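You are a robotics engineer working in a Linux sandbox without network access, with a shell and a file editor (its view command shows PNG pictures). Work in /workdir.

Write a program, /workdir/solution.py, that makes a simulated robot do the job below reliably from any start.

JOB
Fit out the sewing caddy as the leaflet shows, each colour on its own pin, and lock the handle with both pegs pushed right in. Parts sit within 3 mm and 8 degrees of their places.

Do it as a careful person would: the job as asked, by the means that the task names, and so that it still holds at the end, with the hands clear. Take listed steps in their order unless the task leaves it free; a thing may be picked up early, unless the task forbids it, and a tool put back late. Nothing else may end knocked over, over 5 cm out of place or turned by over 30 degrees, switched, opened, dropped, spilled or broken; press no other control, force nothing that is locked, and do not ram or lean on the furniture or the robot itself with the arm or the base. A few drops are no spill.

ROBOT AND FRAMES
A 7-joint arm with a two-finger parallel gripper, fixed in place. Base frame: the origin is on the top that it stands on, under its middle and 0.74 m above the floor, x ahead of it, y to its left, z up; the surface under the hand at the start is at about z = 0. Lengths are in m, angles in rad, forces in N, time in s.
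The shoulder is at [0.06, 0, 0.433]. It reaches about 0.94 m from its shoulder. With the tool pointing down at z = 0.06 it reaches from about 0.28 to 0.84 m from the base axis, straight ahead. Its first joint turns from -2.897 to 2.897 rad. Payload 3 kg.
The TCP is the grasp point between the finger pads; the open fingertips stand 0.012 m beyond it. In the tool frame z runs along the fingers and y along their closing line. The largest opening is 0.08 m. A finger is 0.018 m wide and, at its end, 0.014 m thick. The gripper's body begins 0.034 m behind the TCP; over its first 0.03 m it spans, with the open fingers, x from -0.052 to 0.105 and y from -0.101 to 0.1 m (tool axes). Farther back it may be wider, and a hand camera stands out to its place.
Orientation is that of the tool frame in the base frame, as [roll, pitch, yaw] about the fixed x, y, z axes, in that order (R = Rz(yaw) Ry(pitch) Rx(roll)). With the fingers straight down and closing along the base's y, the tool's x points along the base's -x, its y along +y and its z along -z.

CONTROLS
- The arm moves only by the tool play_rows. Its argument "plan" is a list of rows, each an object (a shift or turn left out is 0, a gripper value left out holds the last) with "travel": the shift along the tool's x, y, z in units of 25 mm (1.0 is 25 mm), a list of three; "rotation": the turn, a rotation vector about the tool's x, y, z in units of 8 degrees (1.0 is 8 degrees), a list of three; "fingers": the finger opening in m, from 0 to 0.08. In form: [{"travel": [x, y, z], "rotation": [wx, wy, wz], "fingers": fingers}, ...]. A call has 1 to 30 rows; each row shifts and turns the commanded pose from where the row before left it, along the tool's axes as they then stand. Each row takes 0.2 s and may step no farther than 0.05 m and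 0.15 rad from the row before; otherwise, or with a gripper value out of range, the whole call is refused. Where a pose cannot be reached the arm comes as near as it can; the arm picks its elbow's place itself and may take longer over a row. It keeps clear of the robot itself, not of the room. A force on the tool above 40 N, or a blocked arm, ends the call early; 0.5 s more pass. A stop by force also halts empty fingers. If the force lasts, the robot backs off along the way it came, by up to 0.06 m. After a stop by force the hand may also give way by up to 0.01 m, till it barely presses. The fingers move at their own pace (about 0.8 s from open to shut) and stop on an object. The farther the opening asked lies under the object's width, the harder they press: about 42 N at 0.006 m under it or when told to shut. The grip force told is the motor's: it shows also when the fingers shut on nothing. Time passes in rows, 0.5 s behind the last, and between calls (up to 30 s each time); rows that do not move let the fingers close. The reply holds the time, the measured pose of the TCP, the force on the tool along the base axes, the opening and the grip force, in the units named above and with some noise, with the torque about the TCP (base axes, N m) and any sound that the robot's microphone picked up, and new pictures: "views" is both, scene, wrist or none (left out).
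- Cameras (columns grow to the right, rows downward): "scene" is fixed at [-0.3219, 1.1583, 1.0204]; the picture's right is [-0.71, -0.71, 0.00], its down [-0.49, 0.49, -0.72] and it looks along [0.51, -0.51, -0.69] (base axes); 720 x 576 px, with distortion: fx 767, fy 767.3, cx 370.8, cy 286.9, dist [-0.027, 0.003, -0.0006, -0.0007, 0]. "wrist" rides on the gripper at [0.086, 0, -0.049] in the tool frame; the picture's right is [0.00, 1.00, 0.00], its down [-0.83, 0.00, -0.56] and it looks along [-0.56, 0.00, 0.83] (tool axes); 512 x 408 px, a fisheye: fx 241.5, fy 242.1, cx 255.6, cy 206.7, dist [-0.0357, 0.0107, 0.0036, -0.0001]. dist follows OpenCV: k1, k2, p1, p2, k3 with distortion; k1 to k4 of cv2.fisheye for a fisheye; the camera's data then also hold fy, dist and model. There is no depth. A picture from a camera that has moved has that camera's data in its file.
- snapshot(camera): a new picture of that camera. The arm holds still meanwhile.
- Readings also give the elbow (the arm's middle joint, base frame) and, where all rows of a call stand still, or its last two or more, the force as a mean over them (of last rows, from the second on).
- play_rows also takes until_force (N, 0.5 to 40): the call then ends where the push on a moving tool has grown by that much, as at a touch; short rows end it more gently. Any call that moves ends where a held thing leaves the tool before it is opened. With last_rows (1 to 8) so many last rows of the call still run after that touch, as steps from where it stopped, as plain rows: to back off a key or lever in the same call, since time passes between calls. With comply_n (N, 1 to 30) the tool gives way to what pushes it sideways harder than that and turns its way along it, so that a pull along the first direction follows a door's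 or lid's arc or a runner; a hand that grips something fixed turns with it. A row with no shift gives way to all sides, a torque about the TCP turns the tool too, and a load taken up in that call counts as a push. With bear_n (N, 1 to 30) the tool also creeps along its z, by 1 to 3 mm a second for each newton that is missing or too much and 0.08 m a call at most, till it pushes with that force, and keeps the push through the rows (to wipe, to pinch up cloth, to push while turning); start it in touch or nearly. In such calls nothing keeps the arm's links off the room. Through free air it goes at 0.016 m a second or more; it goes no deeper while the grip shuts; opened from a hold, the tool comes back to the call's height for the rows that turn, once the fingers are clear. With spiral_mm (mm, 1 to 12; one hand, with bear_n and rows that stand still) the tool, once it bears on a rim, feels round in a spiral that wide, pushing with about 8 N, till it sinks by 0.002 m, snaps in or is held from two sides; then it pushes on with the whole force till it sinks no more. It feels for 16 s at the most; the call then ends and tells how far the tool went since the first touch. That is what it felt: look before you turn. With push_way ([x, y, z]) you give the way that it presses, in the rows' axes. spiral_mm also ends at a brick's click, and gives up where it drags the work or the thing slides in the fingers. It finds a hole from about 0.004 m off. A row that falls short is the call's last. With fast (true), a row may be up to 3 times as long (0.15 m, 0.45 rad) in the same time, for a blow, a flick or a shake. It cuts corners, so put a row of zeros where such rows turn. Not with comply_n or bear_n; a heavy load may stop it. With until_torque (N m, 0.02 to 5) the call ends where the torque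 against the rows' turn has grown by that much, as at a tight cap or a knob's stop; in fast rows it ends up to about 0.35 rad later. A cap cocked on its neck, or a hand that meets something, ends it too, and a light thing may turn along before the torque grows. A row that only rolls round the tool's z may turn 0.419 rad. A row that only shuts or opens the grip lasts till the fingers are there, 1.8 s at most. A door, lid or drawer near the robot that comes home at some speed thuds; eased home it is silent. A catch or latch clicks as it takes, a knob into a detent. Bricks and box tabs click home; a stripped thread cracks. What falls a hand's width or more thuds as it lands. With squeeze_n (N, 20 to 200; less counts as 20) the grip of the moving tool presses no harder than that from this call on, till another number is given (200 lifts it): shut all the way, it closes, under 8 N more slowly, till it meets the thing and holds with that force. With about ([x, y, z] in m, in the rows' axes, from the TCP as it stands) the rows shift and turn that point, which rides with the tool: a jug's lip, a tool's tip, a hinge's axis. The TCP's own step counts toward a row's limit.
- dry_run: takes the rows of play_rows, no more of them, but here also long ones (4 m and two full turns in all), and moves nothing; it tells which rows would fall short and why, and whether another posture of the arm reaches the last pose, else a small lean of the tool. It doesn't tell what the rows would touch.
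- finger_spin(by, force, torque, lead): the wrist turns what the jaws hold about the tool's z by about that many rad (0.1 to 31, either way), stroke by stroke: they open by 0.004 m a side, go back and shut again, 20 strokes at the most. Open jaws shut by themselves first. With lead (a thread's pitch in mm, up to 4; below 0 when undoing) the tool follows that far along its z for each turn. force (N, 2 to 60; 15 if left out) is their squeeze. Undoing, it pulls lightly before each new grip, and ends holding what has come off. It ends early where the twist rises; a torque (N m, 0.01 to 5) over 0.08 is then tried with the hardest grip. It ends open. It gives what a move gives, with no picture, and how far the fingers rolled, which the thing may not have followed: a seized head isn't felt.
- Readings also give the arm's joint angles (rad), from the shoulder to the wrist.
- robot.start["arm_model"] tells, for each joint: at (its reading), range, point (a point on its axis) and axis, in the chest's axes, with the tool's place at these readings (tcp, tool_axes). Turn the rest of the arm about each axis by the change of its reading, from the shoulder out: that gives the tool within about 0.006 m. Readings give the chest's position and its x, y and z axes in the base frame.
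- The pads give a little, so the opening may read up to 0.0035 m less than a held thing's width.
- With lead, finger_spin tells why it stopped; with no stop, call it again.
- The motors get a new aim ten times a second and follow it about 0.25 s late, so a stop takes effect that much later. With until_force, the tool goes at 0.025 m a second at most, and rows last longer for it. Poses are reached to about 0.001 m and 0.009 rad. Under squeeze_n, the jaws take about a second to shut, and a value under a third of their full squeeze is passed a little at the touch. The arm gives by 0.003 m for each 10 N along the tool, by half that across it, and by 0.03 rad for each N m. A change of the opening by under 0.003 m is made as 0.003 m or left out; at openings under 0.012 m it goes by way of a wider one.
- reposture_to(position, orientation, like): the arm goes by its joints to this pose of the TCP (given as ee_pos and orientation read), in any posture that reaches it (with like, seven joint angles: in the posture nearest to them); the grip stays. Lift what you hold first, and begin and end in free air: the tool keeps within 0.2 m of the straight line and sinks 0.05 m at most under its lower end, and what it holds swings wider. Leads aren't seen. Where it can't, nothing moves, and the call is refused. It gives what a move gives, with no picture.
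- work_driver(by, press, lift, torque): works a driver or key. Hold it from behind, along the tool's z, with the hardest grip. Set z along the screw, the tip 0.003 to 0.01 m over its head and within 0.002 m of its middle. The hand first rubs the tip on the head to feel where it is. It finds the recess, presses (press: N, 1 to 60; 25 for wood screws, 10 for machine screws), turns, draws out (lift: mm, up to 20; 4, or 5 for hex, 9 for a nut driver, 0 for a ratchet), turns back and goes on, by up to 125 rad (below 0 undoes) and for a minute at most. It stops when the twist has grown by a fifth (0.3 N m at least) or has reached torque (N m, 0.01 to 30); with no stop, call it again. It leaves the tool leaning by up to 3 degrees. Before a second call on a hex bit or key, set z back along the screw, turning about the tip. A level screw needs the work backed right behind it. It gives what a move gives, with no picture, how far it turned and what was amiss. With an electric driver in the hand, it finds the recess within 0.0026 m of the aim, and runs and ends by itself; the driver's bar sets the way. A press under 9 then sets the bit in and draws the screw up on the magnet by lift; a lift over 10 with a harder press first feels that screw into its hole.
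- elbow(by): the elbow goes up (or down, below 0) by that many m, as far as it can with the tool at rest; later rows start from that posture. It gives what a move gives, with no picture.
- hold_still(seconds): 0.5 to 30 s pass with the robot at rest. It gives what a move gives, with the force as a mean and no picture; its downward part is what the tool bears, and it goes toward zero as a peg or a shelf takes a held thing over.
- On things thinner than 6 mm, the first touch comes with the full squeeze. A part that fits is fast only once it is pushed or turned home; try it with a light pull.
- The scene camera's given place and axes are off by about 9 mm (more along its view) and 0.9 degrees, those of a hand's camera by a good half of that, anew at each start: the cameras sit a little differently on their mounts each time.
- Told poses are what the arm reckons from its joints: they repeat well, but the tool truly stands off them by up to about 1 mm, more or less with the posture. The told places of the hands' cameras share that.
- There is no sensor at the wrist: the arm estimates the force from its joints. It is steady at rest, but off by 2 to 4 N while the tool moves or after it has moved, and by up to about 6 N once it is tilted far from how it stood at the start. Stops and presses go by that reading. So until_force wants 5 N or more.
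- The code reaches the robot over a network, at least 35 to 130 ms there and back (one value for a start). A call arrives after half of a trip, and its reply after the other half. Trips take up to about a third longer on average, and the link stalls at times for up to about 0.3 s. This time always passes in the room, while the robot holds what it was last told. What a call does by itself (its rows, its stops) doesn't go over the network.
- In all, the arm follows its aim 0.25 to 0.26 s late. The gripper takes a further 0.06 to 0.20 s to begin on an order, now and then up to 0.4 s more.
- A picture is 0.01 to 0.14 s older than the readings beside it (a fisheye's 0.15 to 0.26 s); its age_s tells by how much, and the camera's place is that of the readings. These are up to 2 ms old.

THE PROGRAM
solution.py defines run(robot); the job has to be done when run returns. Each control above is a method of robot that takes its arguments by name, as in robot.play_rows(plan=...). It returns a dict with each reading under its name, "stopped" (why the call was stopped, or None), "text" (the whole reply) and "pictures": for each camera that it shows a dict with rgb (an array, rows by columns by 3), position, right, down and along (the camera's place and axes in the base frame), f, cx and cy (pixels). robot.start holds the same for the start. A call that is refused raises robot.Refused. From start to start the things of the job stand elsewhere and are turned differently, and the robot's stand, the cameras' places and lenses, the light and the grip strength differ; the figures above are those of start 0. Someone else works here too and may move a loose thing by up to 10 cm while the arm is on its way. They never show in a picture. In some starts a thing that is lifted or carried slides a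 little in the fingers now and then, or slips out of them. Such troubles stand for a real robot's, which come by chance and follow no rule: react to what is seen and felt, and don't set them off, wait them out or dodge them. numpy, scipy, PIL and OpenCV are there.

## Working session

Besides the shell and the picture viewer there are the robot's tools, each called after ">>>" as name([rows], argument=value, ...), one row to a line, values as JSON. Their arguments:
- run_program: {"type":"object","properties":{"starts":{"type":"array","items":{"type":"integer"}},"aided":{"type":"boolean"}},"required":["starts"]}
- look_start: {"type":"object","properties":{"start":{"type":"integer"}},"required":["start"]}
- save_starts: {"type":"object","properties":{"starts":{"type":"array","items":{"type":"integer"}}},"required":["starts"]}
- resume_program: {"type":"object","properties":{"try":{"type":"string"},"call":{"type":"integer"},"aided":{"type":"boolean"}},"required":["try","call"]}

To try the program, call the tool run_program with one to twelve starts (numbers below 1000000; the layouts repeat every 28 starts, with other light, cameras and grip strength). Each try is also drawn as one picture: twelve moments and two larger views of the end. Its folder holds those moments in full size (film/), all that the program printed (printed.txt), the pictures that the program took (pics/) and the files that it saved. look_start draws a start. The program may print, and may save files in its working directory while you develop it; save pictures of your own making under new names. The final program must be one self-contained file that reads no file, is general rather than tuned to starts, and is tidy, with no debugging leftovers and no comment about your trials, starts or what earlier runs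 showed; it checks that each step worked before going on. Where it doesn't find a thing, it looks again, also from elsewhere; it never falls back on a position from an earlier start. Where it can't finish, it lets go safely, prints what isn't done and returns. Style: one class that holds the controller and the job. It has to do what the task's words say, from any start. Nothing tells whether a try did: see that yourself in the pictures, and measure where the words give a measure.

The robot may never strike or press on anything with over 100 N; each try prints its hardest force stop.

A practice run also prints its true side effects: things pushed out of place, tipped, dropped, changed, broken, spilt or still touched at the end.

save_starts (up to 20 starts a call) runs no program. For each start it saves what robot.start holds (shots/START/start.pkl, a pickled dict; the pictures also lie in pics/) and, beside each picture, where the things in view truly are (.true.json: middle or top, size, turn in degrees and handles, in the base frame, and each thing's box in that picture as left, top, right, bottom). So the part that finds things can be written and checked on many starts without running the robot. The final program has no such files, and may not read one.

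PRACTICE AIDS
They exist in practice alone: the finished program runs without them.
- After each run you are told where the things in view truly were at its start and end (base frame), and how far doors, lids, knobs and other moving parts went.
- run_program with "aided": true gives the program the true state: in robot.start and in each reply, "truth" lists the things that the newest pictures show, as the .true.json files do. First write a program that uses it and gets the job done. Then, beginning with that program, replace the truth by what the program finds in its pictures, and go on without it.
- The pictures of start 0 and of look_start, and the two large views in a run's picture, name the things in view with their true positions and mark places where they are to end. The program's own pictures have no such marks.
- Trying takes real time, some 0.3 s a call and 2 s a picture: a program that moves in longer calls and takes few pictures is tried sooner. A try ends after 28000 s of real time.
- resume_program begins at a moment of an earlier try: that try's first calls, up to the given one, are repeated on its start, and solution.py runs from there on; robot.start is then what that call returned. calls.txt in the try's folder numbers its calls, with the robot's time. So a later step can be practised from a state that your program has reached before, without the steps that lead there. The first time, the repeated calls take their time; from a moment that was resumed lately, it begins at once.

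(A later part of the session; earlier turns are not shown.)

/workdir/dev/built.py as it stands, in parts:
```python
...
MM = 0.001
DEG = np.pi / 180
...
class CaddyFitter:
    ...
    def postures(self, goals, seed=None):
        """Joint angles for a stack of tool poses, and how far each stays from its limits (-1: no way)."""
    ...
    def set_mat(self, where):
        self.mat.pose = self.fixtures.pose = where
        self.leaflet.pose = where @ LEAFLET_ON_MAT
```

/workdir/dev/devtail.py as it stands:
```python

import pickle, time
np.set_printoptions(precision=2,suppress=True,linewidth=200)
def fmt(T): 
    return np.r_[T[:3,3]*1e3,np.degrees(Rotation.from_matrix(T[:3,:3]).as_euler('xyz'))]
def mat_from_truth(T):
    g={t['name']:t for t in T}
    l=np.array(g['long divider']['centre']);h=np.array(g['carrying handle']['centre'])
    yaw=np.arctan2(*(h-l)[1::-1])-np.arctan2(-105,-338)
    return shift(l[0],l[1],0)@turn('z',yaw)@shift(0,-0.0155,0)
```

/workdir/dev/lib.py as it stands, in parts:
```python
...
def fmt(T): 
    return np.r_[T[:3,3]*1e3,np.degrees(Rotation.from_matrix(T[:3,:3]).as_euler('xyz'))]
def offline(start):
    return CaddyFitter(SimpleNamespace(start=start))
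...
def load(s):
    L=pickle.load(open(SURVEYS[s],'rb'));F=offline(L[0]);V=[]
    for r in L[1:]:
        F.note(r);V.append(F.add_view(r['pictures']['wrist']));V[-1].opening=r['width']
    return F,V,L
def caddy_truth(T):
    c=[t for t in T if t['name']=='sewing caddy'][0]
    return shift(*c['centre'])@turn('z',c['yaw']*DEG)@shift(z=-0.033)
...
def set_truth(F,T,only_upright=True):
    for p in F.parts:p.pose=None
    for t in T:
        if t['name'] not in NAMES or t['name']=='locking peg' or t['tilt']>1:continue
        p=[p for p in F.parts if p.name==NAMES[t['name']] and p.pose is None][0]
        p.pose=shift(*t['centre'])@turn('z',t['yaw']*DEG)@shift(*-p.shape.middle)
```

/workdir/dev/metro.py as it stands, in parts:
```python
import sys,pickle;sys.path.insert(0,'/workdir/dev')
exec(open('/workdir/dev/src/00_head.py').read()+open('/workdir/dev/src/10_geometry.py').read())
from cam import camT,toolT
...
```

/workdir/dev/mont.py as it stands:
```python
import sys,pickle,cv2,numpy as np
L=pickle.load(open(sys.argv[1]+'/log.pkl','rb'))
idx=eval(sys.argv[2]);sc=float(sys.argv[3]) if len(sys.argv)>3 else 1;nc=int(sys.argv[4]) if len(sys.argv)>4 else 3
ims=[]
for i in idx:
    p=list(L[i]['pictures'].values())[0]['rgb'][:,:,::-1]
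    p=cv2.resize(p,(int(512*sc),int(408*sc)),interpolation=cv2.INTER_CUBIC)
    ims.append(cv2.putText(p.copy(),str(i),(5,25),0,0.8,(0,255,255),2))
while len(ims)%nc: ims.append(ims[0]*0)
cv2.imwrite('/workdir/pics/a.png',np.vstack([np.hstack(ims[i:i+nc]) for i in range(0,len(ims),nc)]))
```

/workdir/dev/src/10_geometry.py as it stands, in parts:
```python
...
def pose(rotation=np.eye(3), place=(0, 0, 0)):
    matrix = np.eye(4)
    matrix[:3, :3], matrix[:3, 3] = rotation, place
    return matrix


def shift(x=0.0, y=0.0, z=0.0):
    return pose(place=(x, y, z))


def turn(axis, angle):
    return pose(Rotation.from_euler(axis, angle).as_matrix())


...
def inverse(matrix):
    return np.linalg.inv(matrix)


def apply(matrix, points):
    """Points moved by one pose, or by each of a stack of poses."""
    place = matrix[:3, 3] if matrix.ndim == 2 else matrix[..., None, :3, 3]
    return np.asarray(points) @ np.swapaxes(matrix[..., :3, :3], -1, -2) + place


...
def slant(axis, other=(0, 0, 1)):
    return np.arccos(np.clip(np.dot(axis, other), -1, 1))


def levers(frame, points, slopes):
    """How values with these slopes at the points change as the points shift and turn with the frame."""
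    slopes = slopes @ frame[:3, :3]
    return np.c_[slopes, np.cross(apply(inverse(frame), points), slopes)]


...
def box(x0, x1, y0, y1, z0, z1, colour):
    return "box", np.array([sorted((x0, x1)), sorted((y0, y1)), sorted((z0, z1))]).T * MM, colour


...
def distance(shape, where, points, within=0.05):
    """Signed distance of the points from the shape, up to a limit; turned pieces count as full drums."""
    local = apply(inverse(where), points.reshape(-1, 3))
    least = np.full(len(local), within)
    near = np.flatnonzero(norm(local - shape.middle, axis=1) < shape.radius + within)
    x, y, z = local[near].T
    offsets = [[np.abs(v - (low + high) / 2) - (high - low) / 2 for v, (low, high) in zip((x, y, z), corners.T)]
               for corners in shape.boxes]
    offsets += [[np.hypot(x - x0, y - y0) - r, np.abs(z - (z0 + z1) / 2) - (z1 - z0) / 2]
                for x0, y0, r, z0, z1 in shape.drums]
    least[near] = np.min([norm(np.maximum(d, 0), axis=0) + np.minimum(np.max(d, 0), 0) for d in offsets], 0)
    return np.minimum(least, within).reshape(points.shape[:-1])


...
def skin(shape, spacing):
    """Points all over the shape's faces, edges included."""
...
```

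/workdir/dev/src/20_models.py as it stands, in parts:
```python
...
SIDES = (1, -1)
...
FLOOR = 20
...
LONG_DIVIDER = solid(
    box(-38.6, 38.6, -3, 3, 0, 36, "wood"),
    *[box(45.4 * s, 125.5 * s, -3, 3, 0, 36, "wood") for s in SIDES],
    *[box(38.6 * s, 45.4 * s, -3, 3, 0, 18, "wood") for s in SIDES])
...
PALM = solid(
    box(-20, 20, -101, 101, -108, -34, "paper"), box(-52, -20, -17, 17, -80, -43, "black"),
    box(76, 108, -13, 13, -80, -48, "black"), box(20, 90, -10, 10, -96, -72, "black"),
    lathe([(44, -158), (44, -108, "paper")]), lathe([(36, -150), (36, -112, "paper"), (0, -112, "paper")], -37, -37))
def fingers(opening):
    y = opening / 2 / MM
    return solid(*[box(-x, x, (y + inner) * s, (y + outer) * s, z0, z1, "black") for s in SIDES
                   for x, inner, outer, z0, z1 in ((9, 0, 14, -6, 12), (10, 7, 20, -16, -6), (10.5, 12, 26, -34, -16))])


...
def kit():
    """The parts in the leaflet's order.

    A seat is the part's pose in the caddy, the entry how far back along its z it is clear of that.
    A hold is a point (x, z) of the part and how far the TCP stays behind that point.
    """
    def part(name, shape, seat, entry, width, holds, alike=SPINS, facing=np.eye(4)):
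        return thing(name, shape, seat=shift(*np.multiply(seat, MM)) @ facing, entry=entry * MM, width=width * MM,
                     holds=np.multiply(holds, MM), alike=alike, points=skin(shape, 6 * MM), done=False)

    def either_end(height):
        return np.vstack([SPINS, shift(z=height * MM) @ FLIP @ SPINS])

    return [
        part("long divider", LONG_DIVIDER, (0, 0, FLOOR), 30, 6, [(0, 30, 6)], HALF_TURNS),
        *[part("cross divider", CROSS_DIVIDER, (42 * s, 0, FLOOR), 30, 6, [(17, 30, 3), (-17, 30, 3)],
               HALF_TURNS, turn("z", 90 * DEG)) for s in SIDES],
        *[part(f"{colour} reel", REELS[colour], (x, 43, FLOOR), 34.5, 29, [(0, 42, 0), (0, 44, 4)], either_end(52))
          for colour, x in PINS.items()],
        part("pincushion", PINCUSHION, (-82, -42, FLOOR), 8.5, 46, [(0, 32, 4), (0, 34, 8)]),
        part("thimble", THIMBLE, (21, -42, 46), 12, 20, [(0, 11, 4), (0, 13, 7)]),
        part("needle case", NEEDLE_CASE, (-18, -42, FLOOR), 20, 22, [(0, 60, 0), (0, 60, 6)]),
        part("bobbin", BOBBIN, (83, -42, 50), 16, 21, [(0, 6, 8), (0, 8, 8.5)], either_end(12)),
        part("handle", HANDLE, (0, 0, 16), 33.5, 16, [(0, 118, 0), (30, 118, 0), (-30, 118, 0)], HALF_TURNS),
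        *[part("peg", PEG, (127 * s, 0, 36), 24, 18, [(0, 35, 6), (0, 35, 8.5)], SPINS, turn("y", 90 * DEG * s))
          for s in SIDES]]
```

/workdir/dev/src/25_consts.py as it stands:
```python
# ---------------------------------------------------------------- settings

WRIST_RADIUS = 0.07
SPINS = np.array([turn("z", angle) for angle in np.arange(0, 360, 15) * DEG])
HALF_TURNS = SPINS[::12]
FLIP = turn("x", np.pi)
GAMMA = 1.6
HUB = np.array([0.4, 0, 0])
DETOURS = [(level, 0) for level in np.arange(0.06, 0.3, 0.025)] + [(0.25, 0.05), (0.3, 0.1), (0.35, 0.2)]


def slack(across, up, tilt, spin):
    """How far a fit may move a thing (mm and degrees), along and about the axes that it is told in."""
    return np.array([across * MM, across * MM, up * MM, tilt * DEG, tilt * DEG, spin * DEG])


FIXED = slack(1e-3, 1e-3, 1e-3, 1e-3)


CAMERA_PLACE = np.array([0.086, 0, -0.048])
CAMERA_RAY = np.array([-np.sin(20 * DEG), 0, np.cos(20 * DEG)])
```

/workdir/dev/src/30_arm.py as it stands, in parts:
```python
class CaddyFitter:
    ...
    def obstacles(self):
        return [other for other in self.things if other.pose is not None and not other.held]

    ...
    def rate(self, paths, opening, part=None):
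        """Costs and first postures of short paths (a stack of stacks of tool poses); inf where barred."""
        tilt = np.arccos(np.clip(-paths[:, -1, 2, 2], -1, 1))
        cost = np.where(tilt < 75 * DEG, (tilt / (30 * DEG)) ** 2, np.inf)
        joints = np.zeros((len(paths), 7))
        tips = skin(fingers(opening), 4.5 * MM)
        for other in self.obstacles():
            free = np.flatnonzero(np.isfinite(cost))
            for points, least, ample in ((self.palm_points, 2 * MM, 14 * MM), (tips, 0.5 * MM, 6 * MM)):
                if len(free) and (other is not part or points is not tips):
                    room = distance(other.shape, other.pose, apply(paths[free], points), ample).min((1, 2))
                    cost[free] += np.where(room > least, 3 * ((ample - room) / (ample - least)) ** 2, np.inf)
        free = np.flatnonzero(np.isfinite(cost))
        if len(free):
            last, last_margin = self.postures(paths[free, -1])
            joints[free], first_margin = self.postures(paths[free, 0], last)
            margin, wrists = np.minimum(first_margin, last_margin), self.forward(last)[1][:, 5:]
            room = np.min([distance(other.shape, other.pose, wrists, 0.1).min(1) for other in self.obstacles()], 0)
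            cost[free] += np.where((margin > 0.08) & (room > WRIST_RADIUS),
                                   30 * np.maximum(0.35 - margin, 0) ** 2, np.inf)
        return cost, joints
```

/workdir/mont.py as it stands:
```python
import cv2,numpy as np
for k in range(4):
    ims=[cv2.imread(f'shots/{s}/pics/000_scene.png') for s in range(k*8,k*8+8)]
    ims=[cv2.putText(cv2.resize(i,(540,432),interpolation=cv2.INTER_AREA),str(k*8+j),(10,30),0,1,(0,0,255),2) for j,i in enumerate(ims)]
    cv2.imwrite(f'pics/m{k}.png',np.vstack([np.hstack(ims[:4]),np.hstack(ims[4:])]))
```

>>> run_program(starts=[0], aided=true)

```text
start 0: the program ran to its end; ended at 57 s after 30 calls; force stops 0; side effects: none; picture: runs/012_start0/film.png
truly, at the start (base frame, m): sewing caddy middle [0.278, 0.5, 0.042], turned -90.0 degrees; long divider middle [0.433, 0.5, 0.027], turned -90.0 degrees; cross divider middle [0.373, 0.775, 0.027], turned 0.0 degrees; cross divider middle [0.373, 0.715, 0.027], turned 0.0 degrees; red cotton reel middle [0.363, 0.225, 0.035], turned -90.0 degrees; orange cotton reel middle [0.325, 0.317, 0.035], turned 68.0 degrees; yellow cotton reel middle [0.427, 0.252, 0.035], turned 149.0 degrees; green cotton reel middle [0.174, 0.278, 0.035], turned 88.0 degrees; blue cotton reel middle [0.303, 0.227, 0.035], turned 52.0 degrees; purple cotton reel middle [0.414, 0.344, 0.035], turned -16.0 degrees; wound bobbin middle [0.293, 0.16, 0.015], turned -90.0 degrees; pincushion middle [0.213, 0.185, 0.038], turned -90.0 degrees; needle case middle [0.428, 0.16, 0.046], turned -90.0 degrees; steel thimble middle [0.358, 0.16, 0.021], turned -90.0 degrees; carrying handle middle [0.328, 0.838, 0.072], turned 0.0 degrees; locking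 peg middle [0.233, 0.721, 0.022], turned 34.0 degrees
truly, at the end (base frame, m): sewing caddy middle [0.278, 0.5, 0.042], turned -90.0 degrees; long divider middle [0.434, 0.501, 0.027], turned -90.0 degrees; cross divider middle [0.373, 0.775, 0.027], turned 0.0 degrees; cross divider middle [0.373, 0.715, 0.027], turned 0.0 degrees; red cotton reel middle [0.363, 0.225, 0.035], turned -90.0 degrees; orange cotton reel middle [0.325, 0.317, 0.035], turned 68.0 degrees; yellow cotton reel middle [0.427, 0.252, 0.035], turned 149.0 degrees; green cotton reel middle [0.174, 0.278, 0.035], turned 88.0 degrees; blue cotton reel middle [0.303, 0.227, 0.035], turned 52.0 degrees; purple cotton reel middle [0.414, 0.344, 0.035], turned -16.0 degrees; wound bobbin middle [0.293, 0.16, 0.015], turned -90.0 degrees; pincushion middle [0.213, 0.185, 0.038], turned -90.0 degrees; needle case middle [0.428, 0.16, 0.046], turned -90.0 degrees; steel thimble middle [0.358, 0.16, 0.021], turned -90.0 degrees; carrying handle middle [0.328, 0.838, 0.072], turned 0.0 degrees; locking peg middle [0.233, 0.721, 0.022], turned 34.0 degrees
True
4 [  0.2   13.1   48.   175.84] F [-0.4, -0.7, 2.4] T [0.16, -0.1, 0.22] w 0.0244 0.2 
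shut [  0.2   13.1   47.9  175.78] F [-0.6, 0.4, 2.0] T [0.02, -0.12, 0.18] w 0.0049 42.3 
up [  0.2  12.9  50.7 175.9] F [-1.2, -0.4, 0.6] T [0.16, -0.17, 0.08] w 0.0049 42.5 
up [  0.3   13.    54.1  175.78] F [0.6, -2.5, 1.3] T [0.34, 0.07, 0.09] w 0.0049 41.5 
up [ -0.3   11.9   63.3  175.78] F [0.0, -0.8, 0.8] T [0.08, 0.01, 0.01] w 0.0049 41.8 
[([0.431, 0.5, 0.043], 4)]
back [ -0.7   13.    47.8  175.78] F [-0.5, -1.0, 3.8] T [0.13, -0.17, 0.16] w 0.0049 42.4 
5.5 [  0.2   12.    49.   174.41] F [-0.5, -0.9, 2.0] T [0.23, 0.0, 0.2] w 0.0241 0.1 
shut [  0.2   11.9   49.1  174.41] F [-0.9, -1.3, 2.9] T [0.04, -0.02, 0.18] w 0.0049 41.9 
up [  0.2   12.    51.6  174.41] F [-1.0, -1.4, 0.7] T [0.2, -0.18, 0.15] w 0.0049 42.3 
up [  0.3   11.9   54.4  174.41] F [-0.8, -1.4, 0.8] T [0.15, -0.19, 0.02] w 0.0046 42.1 
up [  0.1   10.7   64.2  174.41] F [0.0, -1.3, 0.6] T [0.18, -0.11, 0.06] w 0.0046 41.6 
[([0.431, 0.501, 0.037], 5)]
back [  0.6   11.7   54.3  174.41] F [-0.8, -1.0, 2.8] T [0.02, -0.12, 0.03] w 0.0046 42.1 stopped in row 8: the force on
7 [ -0.1   10.9   48.4  173.21] F [0.3, -0.8, 2.5] T [0.06, 0.04, 0.22] w 0.0238 0.1 
shut [  0.1   11.5   48.6  173.09] F [2.5, -0.9, 1.5] T [0.1, -0.08, 0.13] w 0.0049 42.0 
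up [ -0.6   11.2   50.4  173.09] F [2.4, -0.3, 0.3] T [0.0, 0.05, 0.09] w 0.0049 41.7 
up [ -0.4   10.9   54.   173.21] F [1.0, -1.1, 0.1] T [0.1, 0.15, 0.07] w 0.0049 42.3 
up [ -0.1    9.7   63.3  173.21] F [-0.1, 1.0, -0.6] T [-0.1, 0.02, 0.08] w 0.0049 41.9 
[([0.43, 0.5, 0.042], 7)]
back [ -0.8   11.2   49.   173.21] F [1.6, -0.8, 3.0] T [0.12, 0.14, 0.17] w 0.0049 42.3 stopped in row 10: the force o
```

```bash
cd /workdir; cat runs/012_start0/printed.txt | head -8; python dev/mont.py runs/012_start0 "range(1,7)" 1.1 3
```

```text
True
4 [  0.2   13.1   48.   175.84] F [-0.4, -0.7, 2.4] T [0.16, -0.1, 0.22] w 0.0244 0.2 
shut [  0.2   13.1   47.9  175.78] F [-0.6, 0.4, 2.0] T [0.02, -0.12, 0.18] w 0.0049 42.3 
up [  0.2  12.9  50.7 175.9] F [-1.2, -0.4, 0.6] T [0.16, -0.17, 0.08] w 0.0049 42.5 
up [  0.3   13.    54.1  175.78] F [0.6, -2.5, 1.3] T [0.34, 0.07, 0.09] w 0.0049 41.5 
up [ -0.3   11.9   63.3  175.78] F [0.0, -0.8, 0.8] T [0.08, 0.01, 0.01] w 0.0049 41.8 
[([0.431, 0.5, 0.043], 4)]
back [ -0.7   13.    47.8  175.78] F [-0.5, -1.0, 3.8] T [0.13, -0.17, 0.16] w 0.0049 42.4 
```

View /workdir/pics/a.png

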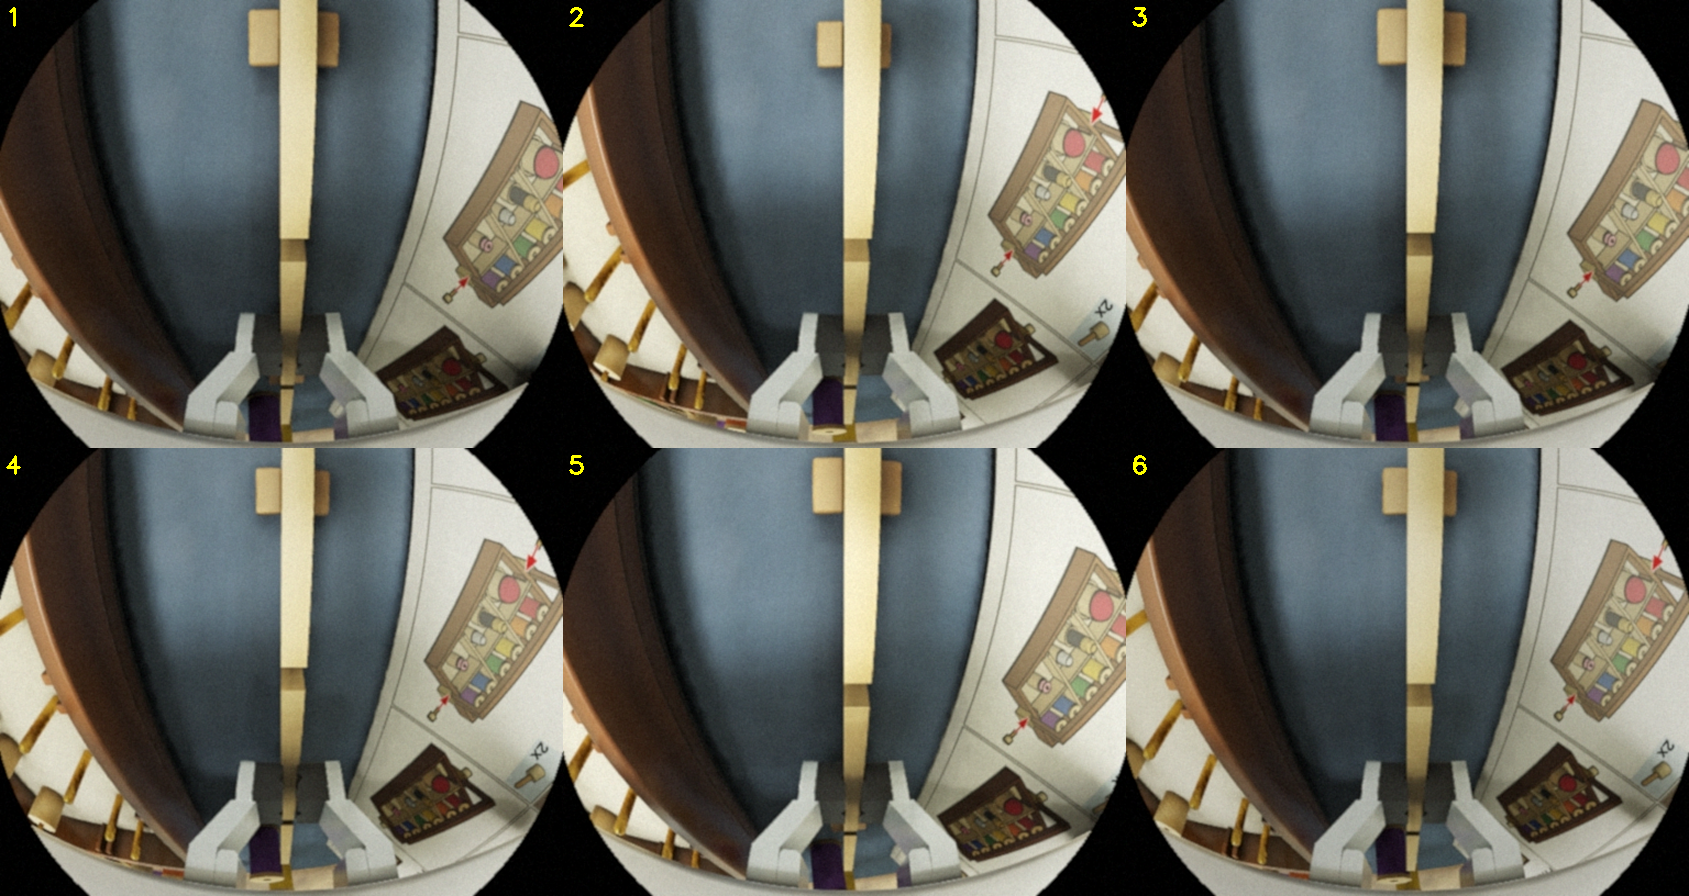

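```bash
cd /workdir/dev
python - <<'E'
p='src/20_models.py';s=open(p).read()
s=s.replace('''    box(-20, 20, -101, 101, -108, -34, "paper"), box(-52, -20, -17, 17, -80, -43, "black"),
''','''    box(-20, 20, -94, 94, -45, -34, "paper"), box(-20, 20, -101, 101, -108, -45, "paper"),
    box(-52, -20, -17, 17, -80, -43, "black"),
''')
s=s.replace('''part("long divider", LONG_DIVIDER, (0, 0, FLOOR), 30, 6, [(0, 30, 6)], HALF_TURNS)''','''part("long divider", LONG_DIVIDER, (0, 0, FLOOR), 30, 6, [(0, 35, 0), (0, 35, 3)], HALF_TURNS)''')
s=s.replace('[(17, 30, 3), (-17, 30, 3)]','[(0, 31, 0), (14, 31, 0), (-14, 31, 0)]')
open(p,'w').write(s)
p='src/10_geometry.py';s=open(p).read()
s=s.replace('''    local = apply(inverse(where), points.reshape(-1, 3))
    least = np.full(len(local), within)
    near = np.flatnonzero(norm(local - shape.middle, axis=1) < shape.radius + within)
    x, y, z = local[near].T
''','''    flat, middle = points.reshape(-1, 3), apply(where, shape.middle)
    least = np.full(len(flat), within)
    near = np.flatnonzero(np.einsum("ni,ni->n", flat - middle, flat - middle) < (shape.radius + within) ** 2)
    x, y, z = apply(inverse(where), flat[near]).T
''')
open(p,'w').write(s)
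p='src/25_consts.py';s=open(p).read()
s+='''
HOVER = 65 * MM
LEANS = np.array([0, 10, 20, 30, 40, 45, 50, 60, 70, 80, 90]) * DEG
ROCKS = np.array([shift(z=4 * MM) @ turn("x", angle * DEG) @ shift(z=-4 * MM) for angle in (6.5, -6.5)])
Way = namedtuple("Way", "cost where first joints")

'''
open(p,'w').write(s)
E
cat > src/50_plan.py <<'E'

    # ------------------------------------------------------------ planning

    def best_way(self, part, places, paths, extra=0):
        cost, joints = self.rate(np.stack(paths, 1), part.width + 9 * MM, part)
        best = np.argmin(cost + extra)
        return Way((cost + extra)[best], places[best], paths[0][best], joints[best])

    def best_pick(self, part, hold):
        """The best way to take the part with a hold, which is the tool's pose in the part's frame."""
        places, extra = part.pose @ part.alike, 0
        if part.shape is LONG_DIVIDER:
            places, extra = np.vstack([places, *[rocked @ part.alike for rocked in part.pose @ ROCKS]]), np.arange(6) > 1
        goals = places @ hold
        backs = [goals @ shift(z=-HOVER * share) for share in (1, 0.5, 0.2)]
        return self.best_way(part, places, [*backs, shift(z=0.04) @ goals, goals], extra)

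    def best_place(self, part, hold, places, entry):
        """The best of the places to bring the part to, coming along its z from beyond the entry."""
        goals = places @ hold
        backs = [places @ shift(z=back) @ hold for back in (entry + 12 * MM, entry / 2)]
        return self.best_way(part, places, [*backs, shift(z=0.04) @ backs[0], goals @ shift(z=-0.03), goals])

    def plan(self, part, places, entry):
        """The hold that best serves both to take the part and to bring it to one of the places."""
        holds = [(0.4 * rank, shift(x, 0, z) @ turn("y", lean) @ FLIP @ shift(z=-back))
                 for rank, (x, z, back) in enumerate(part.holds) for lean in np.union1d(LEANS, -LEANS)]
        floors = [cost + tilt_cost(part.pose @ part.alike @ hold).min() + tilt_cost(places @ hold).min()
                  for cost, hold in holds]
        least, best = np.inf, None
        for k in np.argsort(floors):
            if floors[k] + 0.3 >= least:
                break
            cost, hold = holds[k]
            pick = self.best_pick(part, hold)
            if cost + pick.cost < least:
                cost += pick.cost + self.best_place(part, hold, places, entry).cost
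                if cost < least:
                    least, best = cost, (hold, pick)
        return best

    def seats(self, part):
        return self.caddy.pose @ part.seat @ part.alike[:len(SPINS)]
E
python - <<'E'
p='/workdir/dev/src/30_arm.py';s=open(p).read()
a=s.index('        tilt = np.arccos(np.clip(-paths');b=s.index('        free = np.flatnonzero(np.isfinite(cost))\n        if len(free):\n            last')
s=s[:a]+'''        cost, joints = tilt_cost(paths[:, -1]), np.zeros((len(paths), 7))
        for points, least, ample, skip in ((self.palm_points, 2 * MM, 14 * MM, None),
                                           (skin(fingers(opening), 4.5 * MM), 0.5 * MM, 6 * MM, part)):
            free = np.flatnonzero(np.isfinite(cost))
            points = apply(paths[free], points)
            room = np.min([distance(other.shape, other.pose, points, ample).min((1, 2))
                           for other in self.obstacles() if other is not skip], 0)
            cost[free] += np.where(room > least, 3 * ((ample - room) / (ample - least)) ** 2, np.inf)
'''+s[b:]
open(p,'w').write(s)
p='/workdir/dev/src/10_geometry.py';s=open(p).read()
s=s.replace('''def levers(frame''','''def tilt_cost(tools):
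    tilt = slant(-tools[..., :3, 2])
    return np.where(tilt < 75 * DEG, (tilt / (30 * DEG)) ** 2, np.inf)


def levers(frame''')
open(p,'w').write(s)
E
mv src/25_consts.py src/15_consts.py
cat > t11.py <<'E'
from lib import *
for s in map(int,sys.argv[1:]):
    st=pickle.load(open(f'/workdir/shots/{s}/start.pkl','rb'));F=offline(st)
    import json;T=json.load(open(glob.glob(f'/workdir/shots/{s}/pics/*scene*.true.json')[0]));T=T['things'] if isinstance(T,dict) else T
    M=mat_from_truth(T);F.set_mat(M);F.caddy.pose=caddy_truth(T);set_truth(F,T)
    for p,sg in zip(F.parts[-2:],SIDES):p.pose=M@shift(.201*sg,-.205,.026)@turn('y',sg*90*DEG)
    for p in F.parts:
        if p.pose is None:print(p.name,'unknown');continue
        t=time.time();r=F.plan(p,F.seats(p),p.entry)
        if r is None:print(s,p.name,'NONE',round(time.time()-t,1))
        else:
            h,pk=r;pl=F.best_place(p,h,F.seats(p),p.entry)
            print(s,p.name,'hold',fmt(h)[[0,2,4]],'pick %.2f tilt %.0f place %.2f tilt %.0f'%(pk.cost,slant(-pk.first[:3,2])/DEG,pl.cost,slant(-pl.first[:3,2])/DEG),round(time.time()-t,1))
        p.pose=F.caddy.pose@p.seat
E
OMP_NUM_THREADS=1 python t11.py 0 2 4
```

```text
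0 long divider hold [ 0. 38.  0.] pick 2.43 tilt 7 place 0.00 tilt 0 0.9
0 cross divider NONE 0.6
0 cross divider hold [14. 31.  0.] pick 0.05 tilt 0 place 2.09 tilt 0 1.1
0 red reel hold [ 0. 42.  0.] pick 0.01 tilt 0 place 0.10 tilt 0 0.8
0 orange reel hold [ 0. 42.  0.] pick 0.00 tilt 0 place 0.10 tilt 0 0.8
0 yellow reel hold [ 0. 42.  0.] pick 0.00 tilt 0 place 0.10 tilt 0 0.8
0 green reel hold [ 0. 42.  0.] pick 0.67 tilt 0 place 0.10 tilt 0 1.7
0 blue reel hold [ 0. 42.  0.] pick 0.31 tilt 0 place 0.10 tilt 0 0.7
0 purple reel hold [ 0. 42.  0.] pick 0.00 tilt 0 place 0.10 tilt 0 0.7
0 pincushion hold [ -2.74  41.52 -20.  ] pick 1.34 tilt 20 place 3.22 tilt 20 6.6
0 thimble hold [ 0. 20.  0.] pick 0.49 tilt 0 place 0.00 tilt 0 1.5
0 needle case hold [ 0. 60.  0.] pick 0.00 tilt 0 place 0.00 tilt 0 0.8
0 bobbin hold [ 1.48 16.37 10.  ] pick 1.34 tilt 10 place 0.33 tilt 10 3.0
0 handle NONE 1.0
0 peg NONE 1.9
0 peg NONE 2.0
2 long divider hold [ 0. 38.  0.] pick 2.44 tilt 7 place 0.00 tilt 0 0.7
2 cross divider NONE 0.6
2 cross divider hold [14. 31.  0.] pick 0.00 tilt 0 place 2.09 tilt 0 1.1
2 red reel hold [ 0. 42.  0.] pick 0.37 tilt 0 place 0.10 tilt 0 0.7
2 orange reel hold [  0.  42. -20.] pick 0.74 tilt 20 place 0.54 tilt 20 2.8
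2 yellow reel hold [ 0. 42.  0.] pick 0.00 tilt 0 place 0.10 tilt 0 0.7
2 green reel hold [ 0. 42.  0.] pick 0.00 tilt 0 place 0.10 tilt 0 0.7
2 blue reel hold [ 0. 42.  0.] pick 0.69 tilt 0 place 0.10 tilt 0 1.2
2 purple reel hold [ 0. 42.  0.] pick 0.00 tilt 0 place 0.10 tilt 0 0.7
2 pincushion hold [ -4.    40.93 -30.  ] pick 2.01 tilt 30 place 3.75 tilt 30 6.2
2 thimble hold [ 0. 20.  0.] pick 0.50 tilt 0 place 0.00 tilt 0 1.5
2 needle case hold [ 0. 60.  0.] pick 0.02 tilt 0 place 0.00 tilt 0 0.8
2 bobbin NONE 3.4
2 handle hold [ 30. 118.  10.] pick 0.11 tilt 10 place 0.11 tilt 10 0.3
2 peg NONE 1.4
2 peg NONE 2.3
4 long divider hold [ 0. 38.  0.] pick 2.43 tilt 7 place 0.00 tilt 0 0.7
4 cross divider NONE 0.6
4 cross divider hold [14. 31.  0.] pick 0.05 tilt 0 place 2.09 tilt 0 1.0
4 red reel hold [ 0. 42.  0.] pick 0.13 tilt 0 place 0.10 tilt 0 0.7
4 orange reel hold [ 0. 42. 10.] pick 0.98 tilt 10 place 0.21 tilt 10 1.3
4 yellow reel hold [ 0. 42.  0.] pick 0.00 tilt 0 place 0.10 tilt 0 0.8
4 green reel hold [ 0. 42.  0.] pick 0.00 tilt 0 place 0.10 tilt 0 0.8
4 blue reel hold [ 0. 42. 10.] pick 0.13 tilt 10 place 0.21 tilt 10 1.6
4 purple reel hold [ 0. 42.  0.] pick 0.00 tilt 0 place 0.10 tilt 0 0.7
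4 pincushion hold [ -2.74  41.52 -20.  ] pick 1.34 tilt 20 place 3.22 tilt 20 6.5
4 thimble hold [ 0. 20.  0.] pick 0.00 tilt 0 place 0.00 tilt 0 1.4
4 needle case hold [ 0. 60.  0.] pick 0.00 tilt 0 place 0.00 tilt 0 0.7
4 bobbin hold [ 0.  16.5  0. ] pick 0.60 tilt 0 place 0.11 tilt 0 1.7
4 handle NONE 1.0
4 peg NONE 1.8
4 peg NONE 1.9
```

```bash
cd /workdir/dev; cat > t12.py <<'E'
from lib import *
for s in (0,2,4,7):
    st=pickle.load(open(f'/workdir/shots/{s}/start.pkl','rb'));F=offline(st)
    if s==0:print(F.pivots,F.axes,F.limits,F.home,sep='\n')
    print(s,F.pivots[0],st['chest position'])
F=offline(pickle.load(open(f'/workdir/shots/0/start.pkl','rb')))
for z in (.04,.127,.16,.2):
  for t in (0,5,10,15,20,30,45):
    R=np.arange(.75,1.05,.005);G=np.array([shift(r,0,z)@turn('y',-t*DEG)@turn('z',np.pi)@FLIP for r in R]);j,m=F.postures(G)
    print(z,t,'reach %.3f %.3f'%(R[m>0].max(),R[m>.08].max()),j[m>.08][-1])
E
OMP_NUM_THREADS=1 python t12.py; python - <<'E'
import json,glob
for s in range(28):
    d=json.load(open(glob.glob(f'/workdir/shots/{s}/pics/*scene*.true.json')[0]));d=d['things'] if isinstance(d,dict) else d
    print(s,[(t['centre'][:2]) for t in d if t['name'] in('carrying handle','cross divider')],end=' | ')
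E
```

```text
[[ 0.06 -0.    0.43]
 [ 0.06 -0.    0.43]
 [ 0.03 -0.01  0.75]
 [ 0.11  0.02  0.76]
 [ 0.37  0.11  0.48]
 [ 0.37  0.11  0.48]
 [ 0.46  0.14  0.37]]
[[ 0.    0.    1.  ]
 [-0.27  0.96  0.  ]
 [-0.09 -0.02  1.  ]
 [-0.32  0.95 -0.01]
 [ 0.52  0.17 -0.84]
 [-0.32  0.95  0.  ]
 [ 0.    0.   -1.  ]]
[[-2.86  2.86]
 [-1.73  1.73]
 [-2.86  2.86]
 [ 0.1   3.04]
 [-2.86  2.86]
 [-0.58  3.12]
 [-3.65  2.08]]
[ 0.28 -0.09  0.06  2.65  0.01  0.58  0.32]
0 [ 0.06 -0.    0.43] [0.0001, -0.0001, 0.433]
2 [0.06 0.   0.43] [-0.0001, 0.0001, 0.4329]
4 [ 0.06 -0.    0.43] [-0.0001, -0.0002, 0.4329]
7 [0.06 0.   0.43] [0.0, 0.0001, 0.4328]
0.04 0 reach 0.840 0.840 [ 0.    1.48  0.    0.65 -0.    1.01  0.  ]
0.04 5 reach 0.855 0.855 [ 0.    1.48  0.    0.66 -0.    0.91  0.  ]
0.04 10 reach 0.870 0.870 [-0.    1.51  0.    0.63 -0.    0.82  0.  ]
0.04 15 reach 0.885 0.885 [-0.    1.61  0.    0.49 -0.    0.78  0.  ]
0.04 20 reach 0.895 0.895 [-0.    1.59  0.    0.56 -0.    0.65  0.  ]
0.04 30 reach 0.910 0.910 [-0.    1.61  0.    0.59 -0.    0.41  0.  ]
0.04 45 reach 0.915 0.910 [ 0.    1.6  -0.    0.76 -0.   -0.01  0.  ]
0.127 0 reach 0.860 0.860 [ 0.    1.41  0.    0.56 -0.    1.18  0.  ]
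0.127 5 reach 0.875 0.875 [0.   1.38 0.   0.62 0.   1.05 0.  ]
0.127 10 reach 0.890 0.890 [ 0.    1.39  0.    0.63 -0.    0.94  0.  ]
0.127 15 reach 0.905 0.905 [ 0.    1.43  0.    0.6  -0.    0.86  0.  ]
0.127 20 reach 0.920 0.920 [-0.    1.51  0.    0.47 -0.    0.81  0.  ]
0.127 30 reach 0.935 0.935 [ 0.    1.45  0.    0.67 -0.    0.5   0.  ]
0.127 45 reach 0.950 0.950 [-0.    1.53  0.    0.65 -0.    0.18  0.  ]
0.16 0 reach 0.865 0.865 [-0.    1.41  0.    0.47 -0.    1.27  0.  ]
0.16 5 reach 0.880 0.880 [0.   1.35 0.   0.59 0.   1.11 0.  ]
0.16 10 reach 0.895 0.895 [0.   1.35 0.   0.62 0.   1.   0.  ]
0.16 15 reach 0.910 0.910 [0.   1.37 0.   0.6  0.   0.9  0.  ]
0.16 20 reach 0.925 0.925 [-0.    1.46  0.    0.47 -0.    0.86  0.  ]
0.16 30 reach 0.945 0.945 [ 0.    1.45  0.    0.57 -0.    0.6   0.  ]
0.16 45 reach 0.960 0.960 [ 0.    1.49  0.    0.64 -0.    0.23  0.  ]
0.2 0 reach 0.865 0.865 [0.   1.27 0.   0.62 0.   1.25 0.  ]
0.2 5 reach 0.885 0.885 [-0.    1.36  0.    0.47 -0.    1.22  0.  ]
0.2 10 reach 0.900 0.900 [0.   1.33 0.   0.56 0.   1.08 0.  ]
0.2 15 reach 0.915 0.915 [0.   1.34 0.   0.57 0.   0.97 0.  ]
0.2 20 reach 0.930 0.930 [-0.    1.41  0.    0.47 -0.    0.91  0.  ]
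0.2 30 reach 0.950 0.950 [ 0.    1.36  0.    0.64 -0.    0.62  0.  ]
0.2 45 reach 0.970 0.970 [ 0.    1.43  0.    0.64 -0.    0.29  0.  ]
0 [[0.373, 0.775], [0.373, 0.715], [0.328, 0.838]] | 1 [[0.775, -0.323], [0.715, -0.323], [0.838, -0.278]] | 2 [[0.765, -0.323], [0.705, -0.323], [0.828, -0.278]] | 3 [[0.373, 0.775], [0.373, 0.715], [0.328, 0.838]] | 4 [[0.373, 0.775], [0.373, 0.715], [0.328, 0.838]] | 5 [[0.775, -0.323], [0.715, -0.323], [0.838, -0.278]] | 6 [[0.775, -0.323], [0.715, -0.323], [0.838, -0.278]] | 7 [[0.373, 0.625], [0.373, 0.565], [0.328, 0.688]] | 8 [[0.775, -0.323], [0.715, -0.323], [0.838, -0.278]] | 9 [[0.373, 0.775], [0.373, 0.715], [0.328, 0.838]] | 10 [[0.775, -0.323], [0.715, -0.323], [0.838, -0.278]] | 11 [[0.373, 0.775], [0.373, 0.715], [0.328, 0.838]] | 12 [[0.373, 0.775], [0.373, 0.715], [0.328, 0.838]] | 13 [[0.37, 0.774], [0.371, 0.714], [0.324, 0.837]] | 14 [[0.775, -0.316], [0.715, -0.316], [0.838, -0.271]] | 15 [[0.775, -0.323], [0.715, -0.323], [0.838, -0.278]] | 16 [[0.373, 0.775], [0.373, 0.715], [0.328, 0.838]] | 17 [[0.775, -0.323], [0.715, -0.323], [0.838, -0.278]] | 18 [[0.775, -0.323], [0.715, -0.323], [0.838, -0.278]] | 19 [[0.373, 0.775], [0.373, 0.715], [0.328, 0.838]] | 20 [[0.775, -0.323], [0.715, -0.323], [0.838, -0.278]] | 21 [[0.785, -0.325], [0.725, -0.325], [0.848, -0.279]] | 22 [[0.775, -0.323], [0.715, -0.323], [0.838, -0.278]] | 23 [[0.775, -0.323], [0.715, -0.323], [0.838, -0.278]] | 24 [[0.373, 0.775], [0.373, 0.715], [0.328, 0.838]] | 25 [[0.775, -0.323], [0.715, -0.323], [0.838, -0.278]] | 26 [[0.775, -0.323], [0.715, -0.323], [0.838, -0.278]] | 27 [[0.775, -0.323], [0.715, -0.323], [0.838, -0.278]] | 
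```

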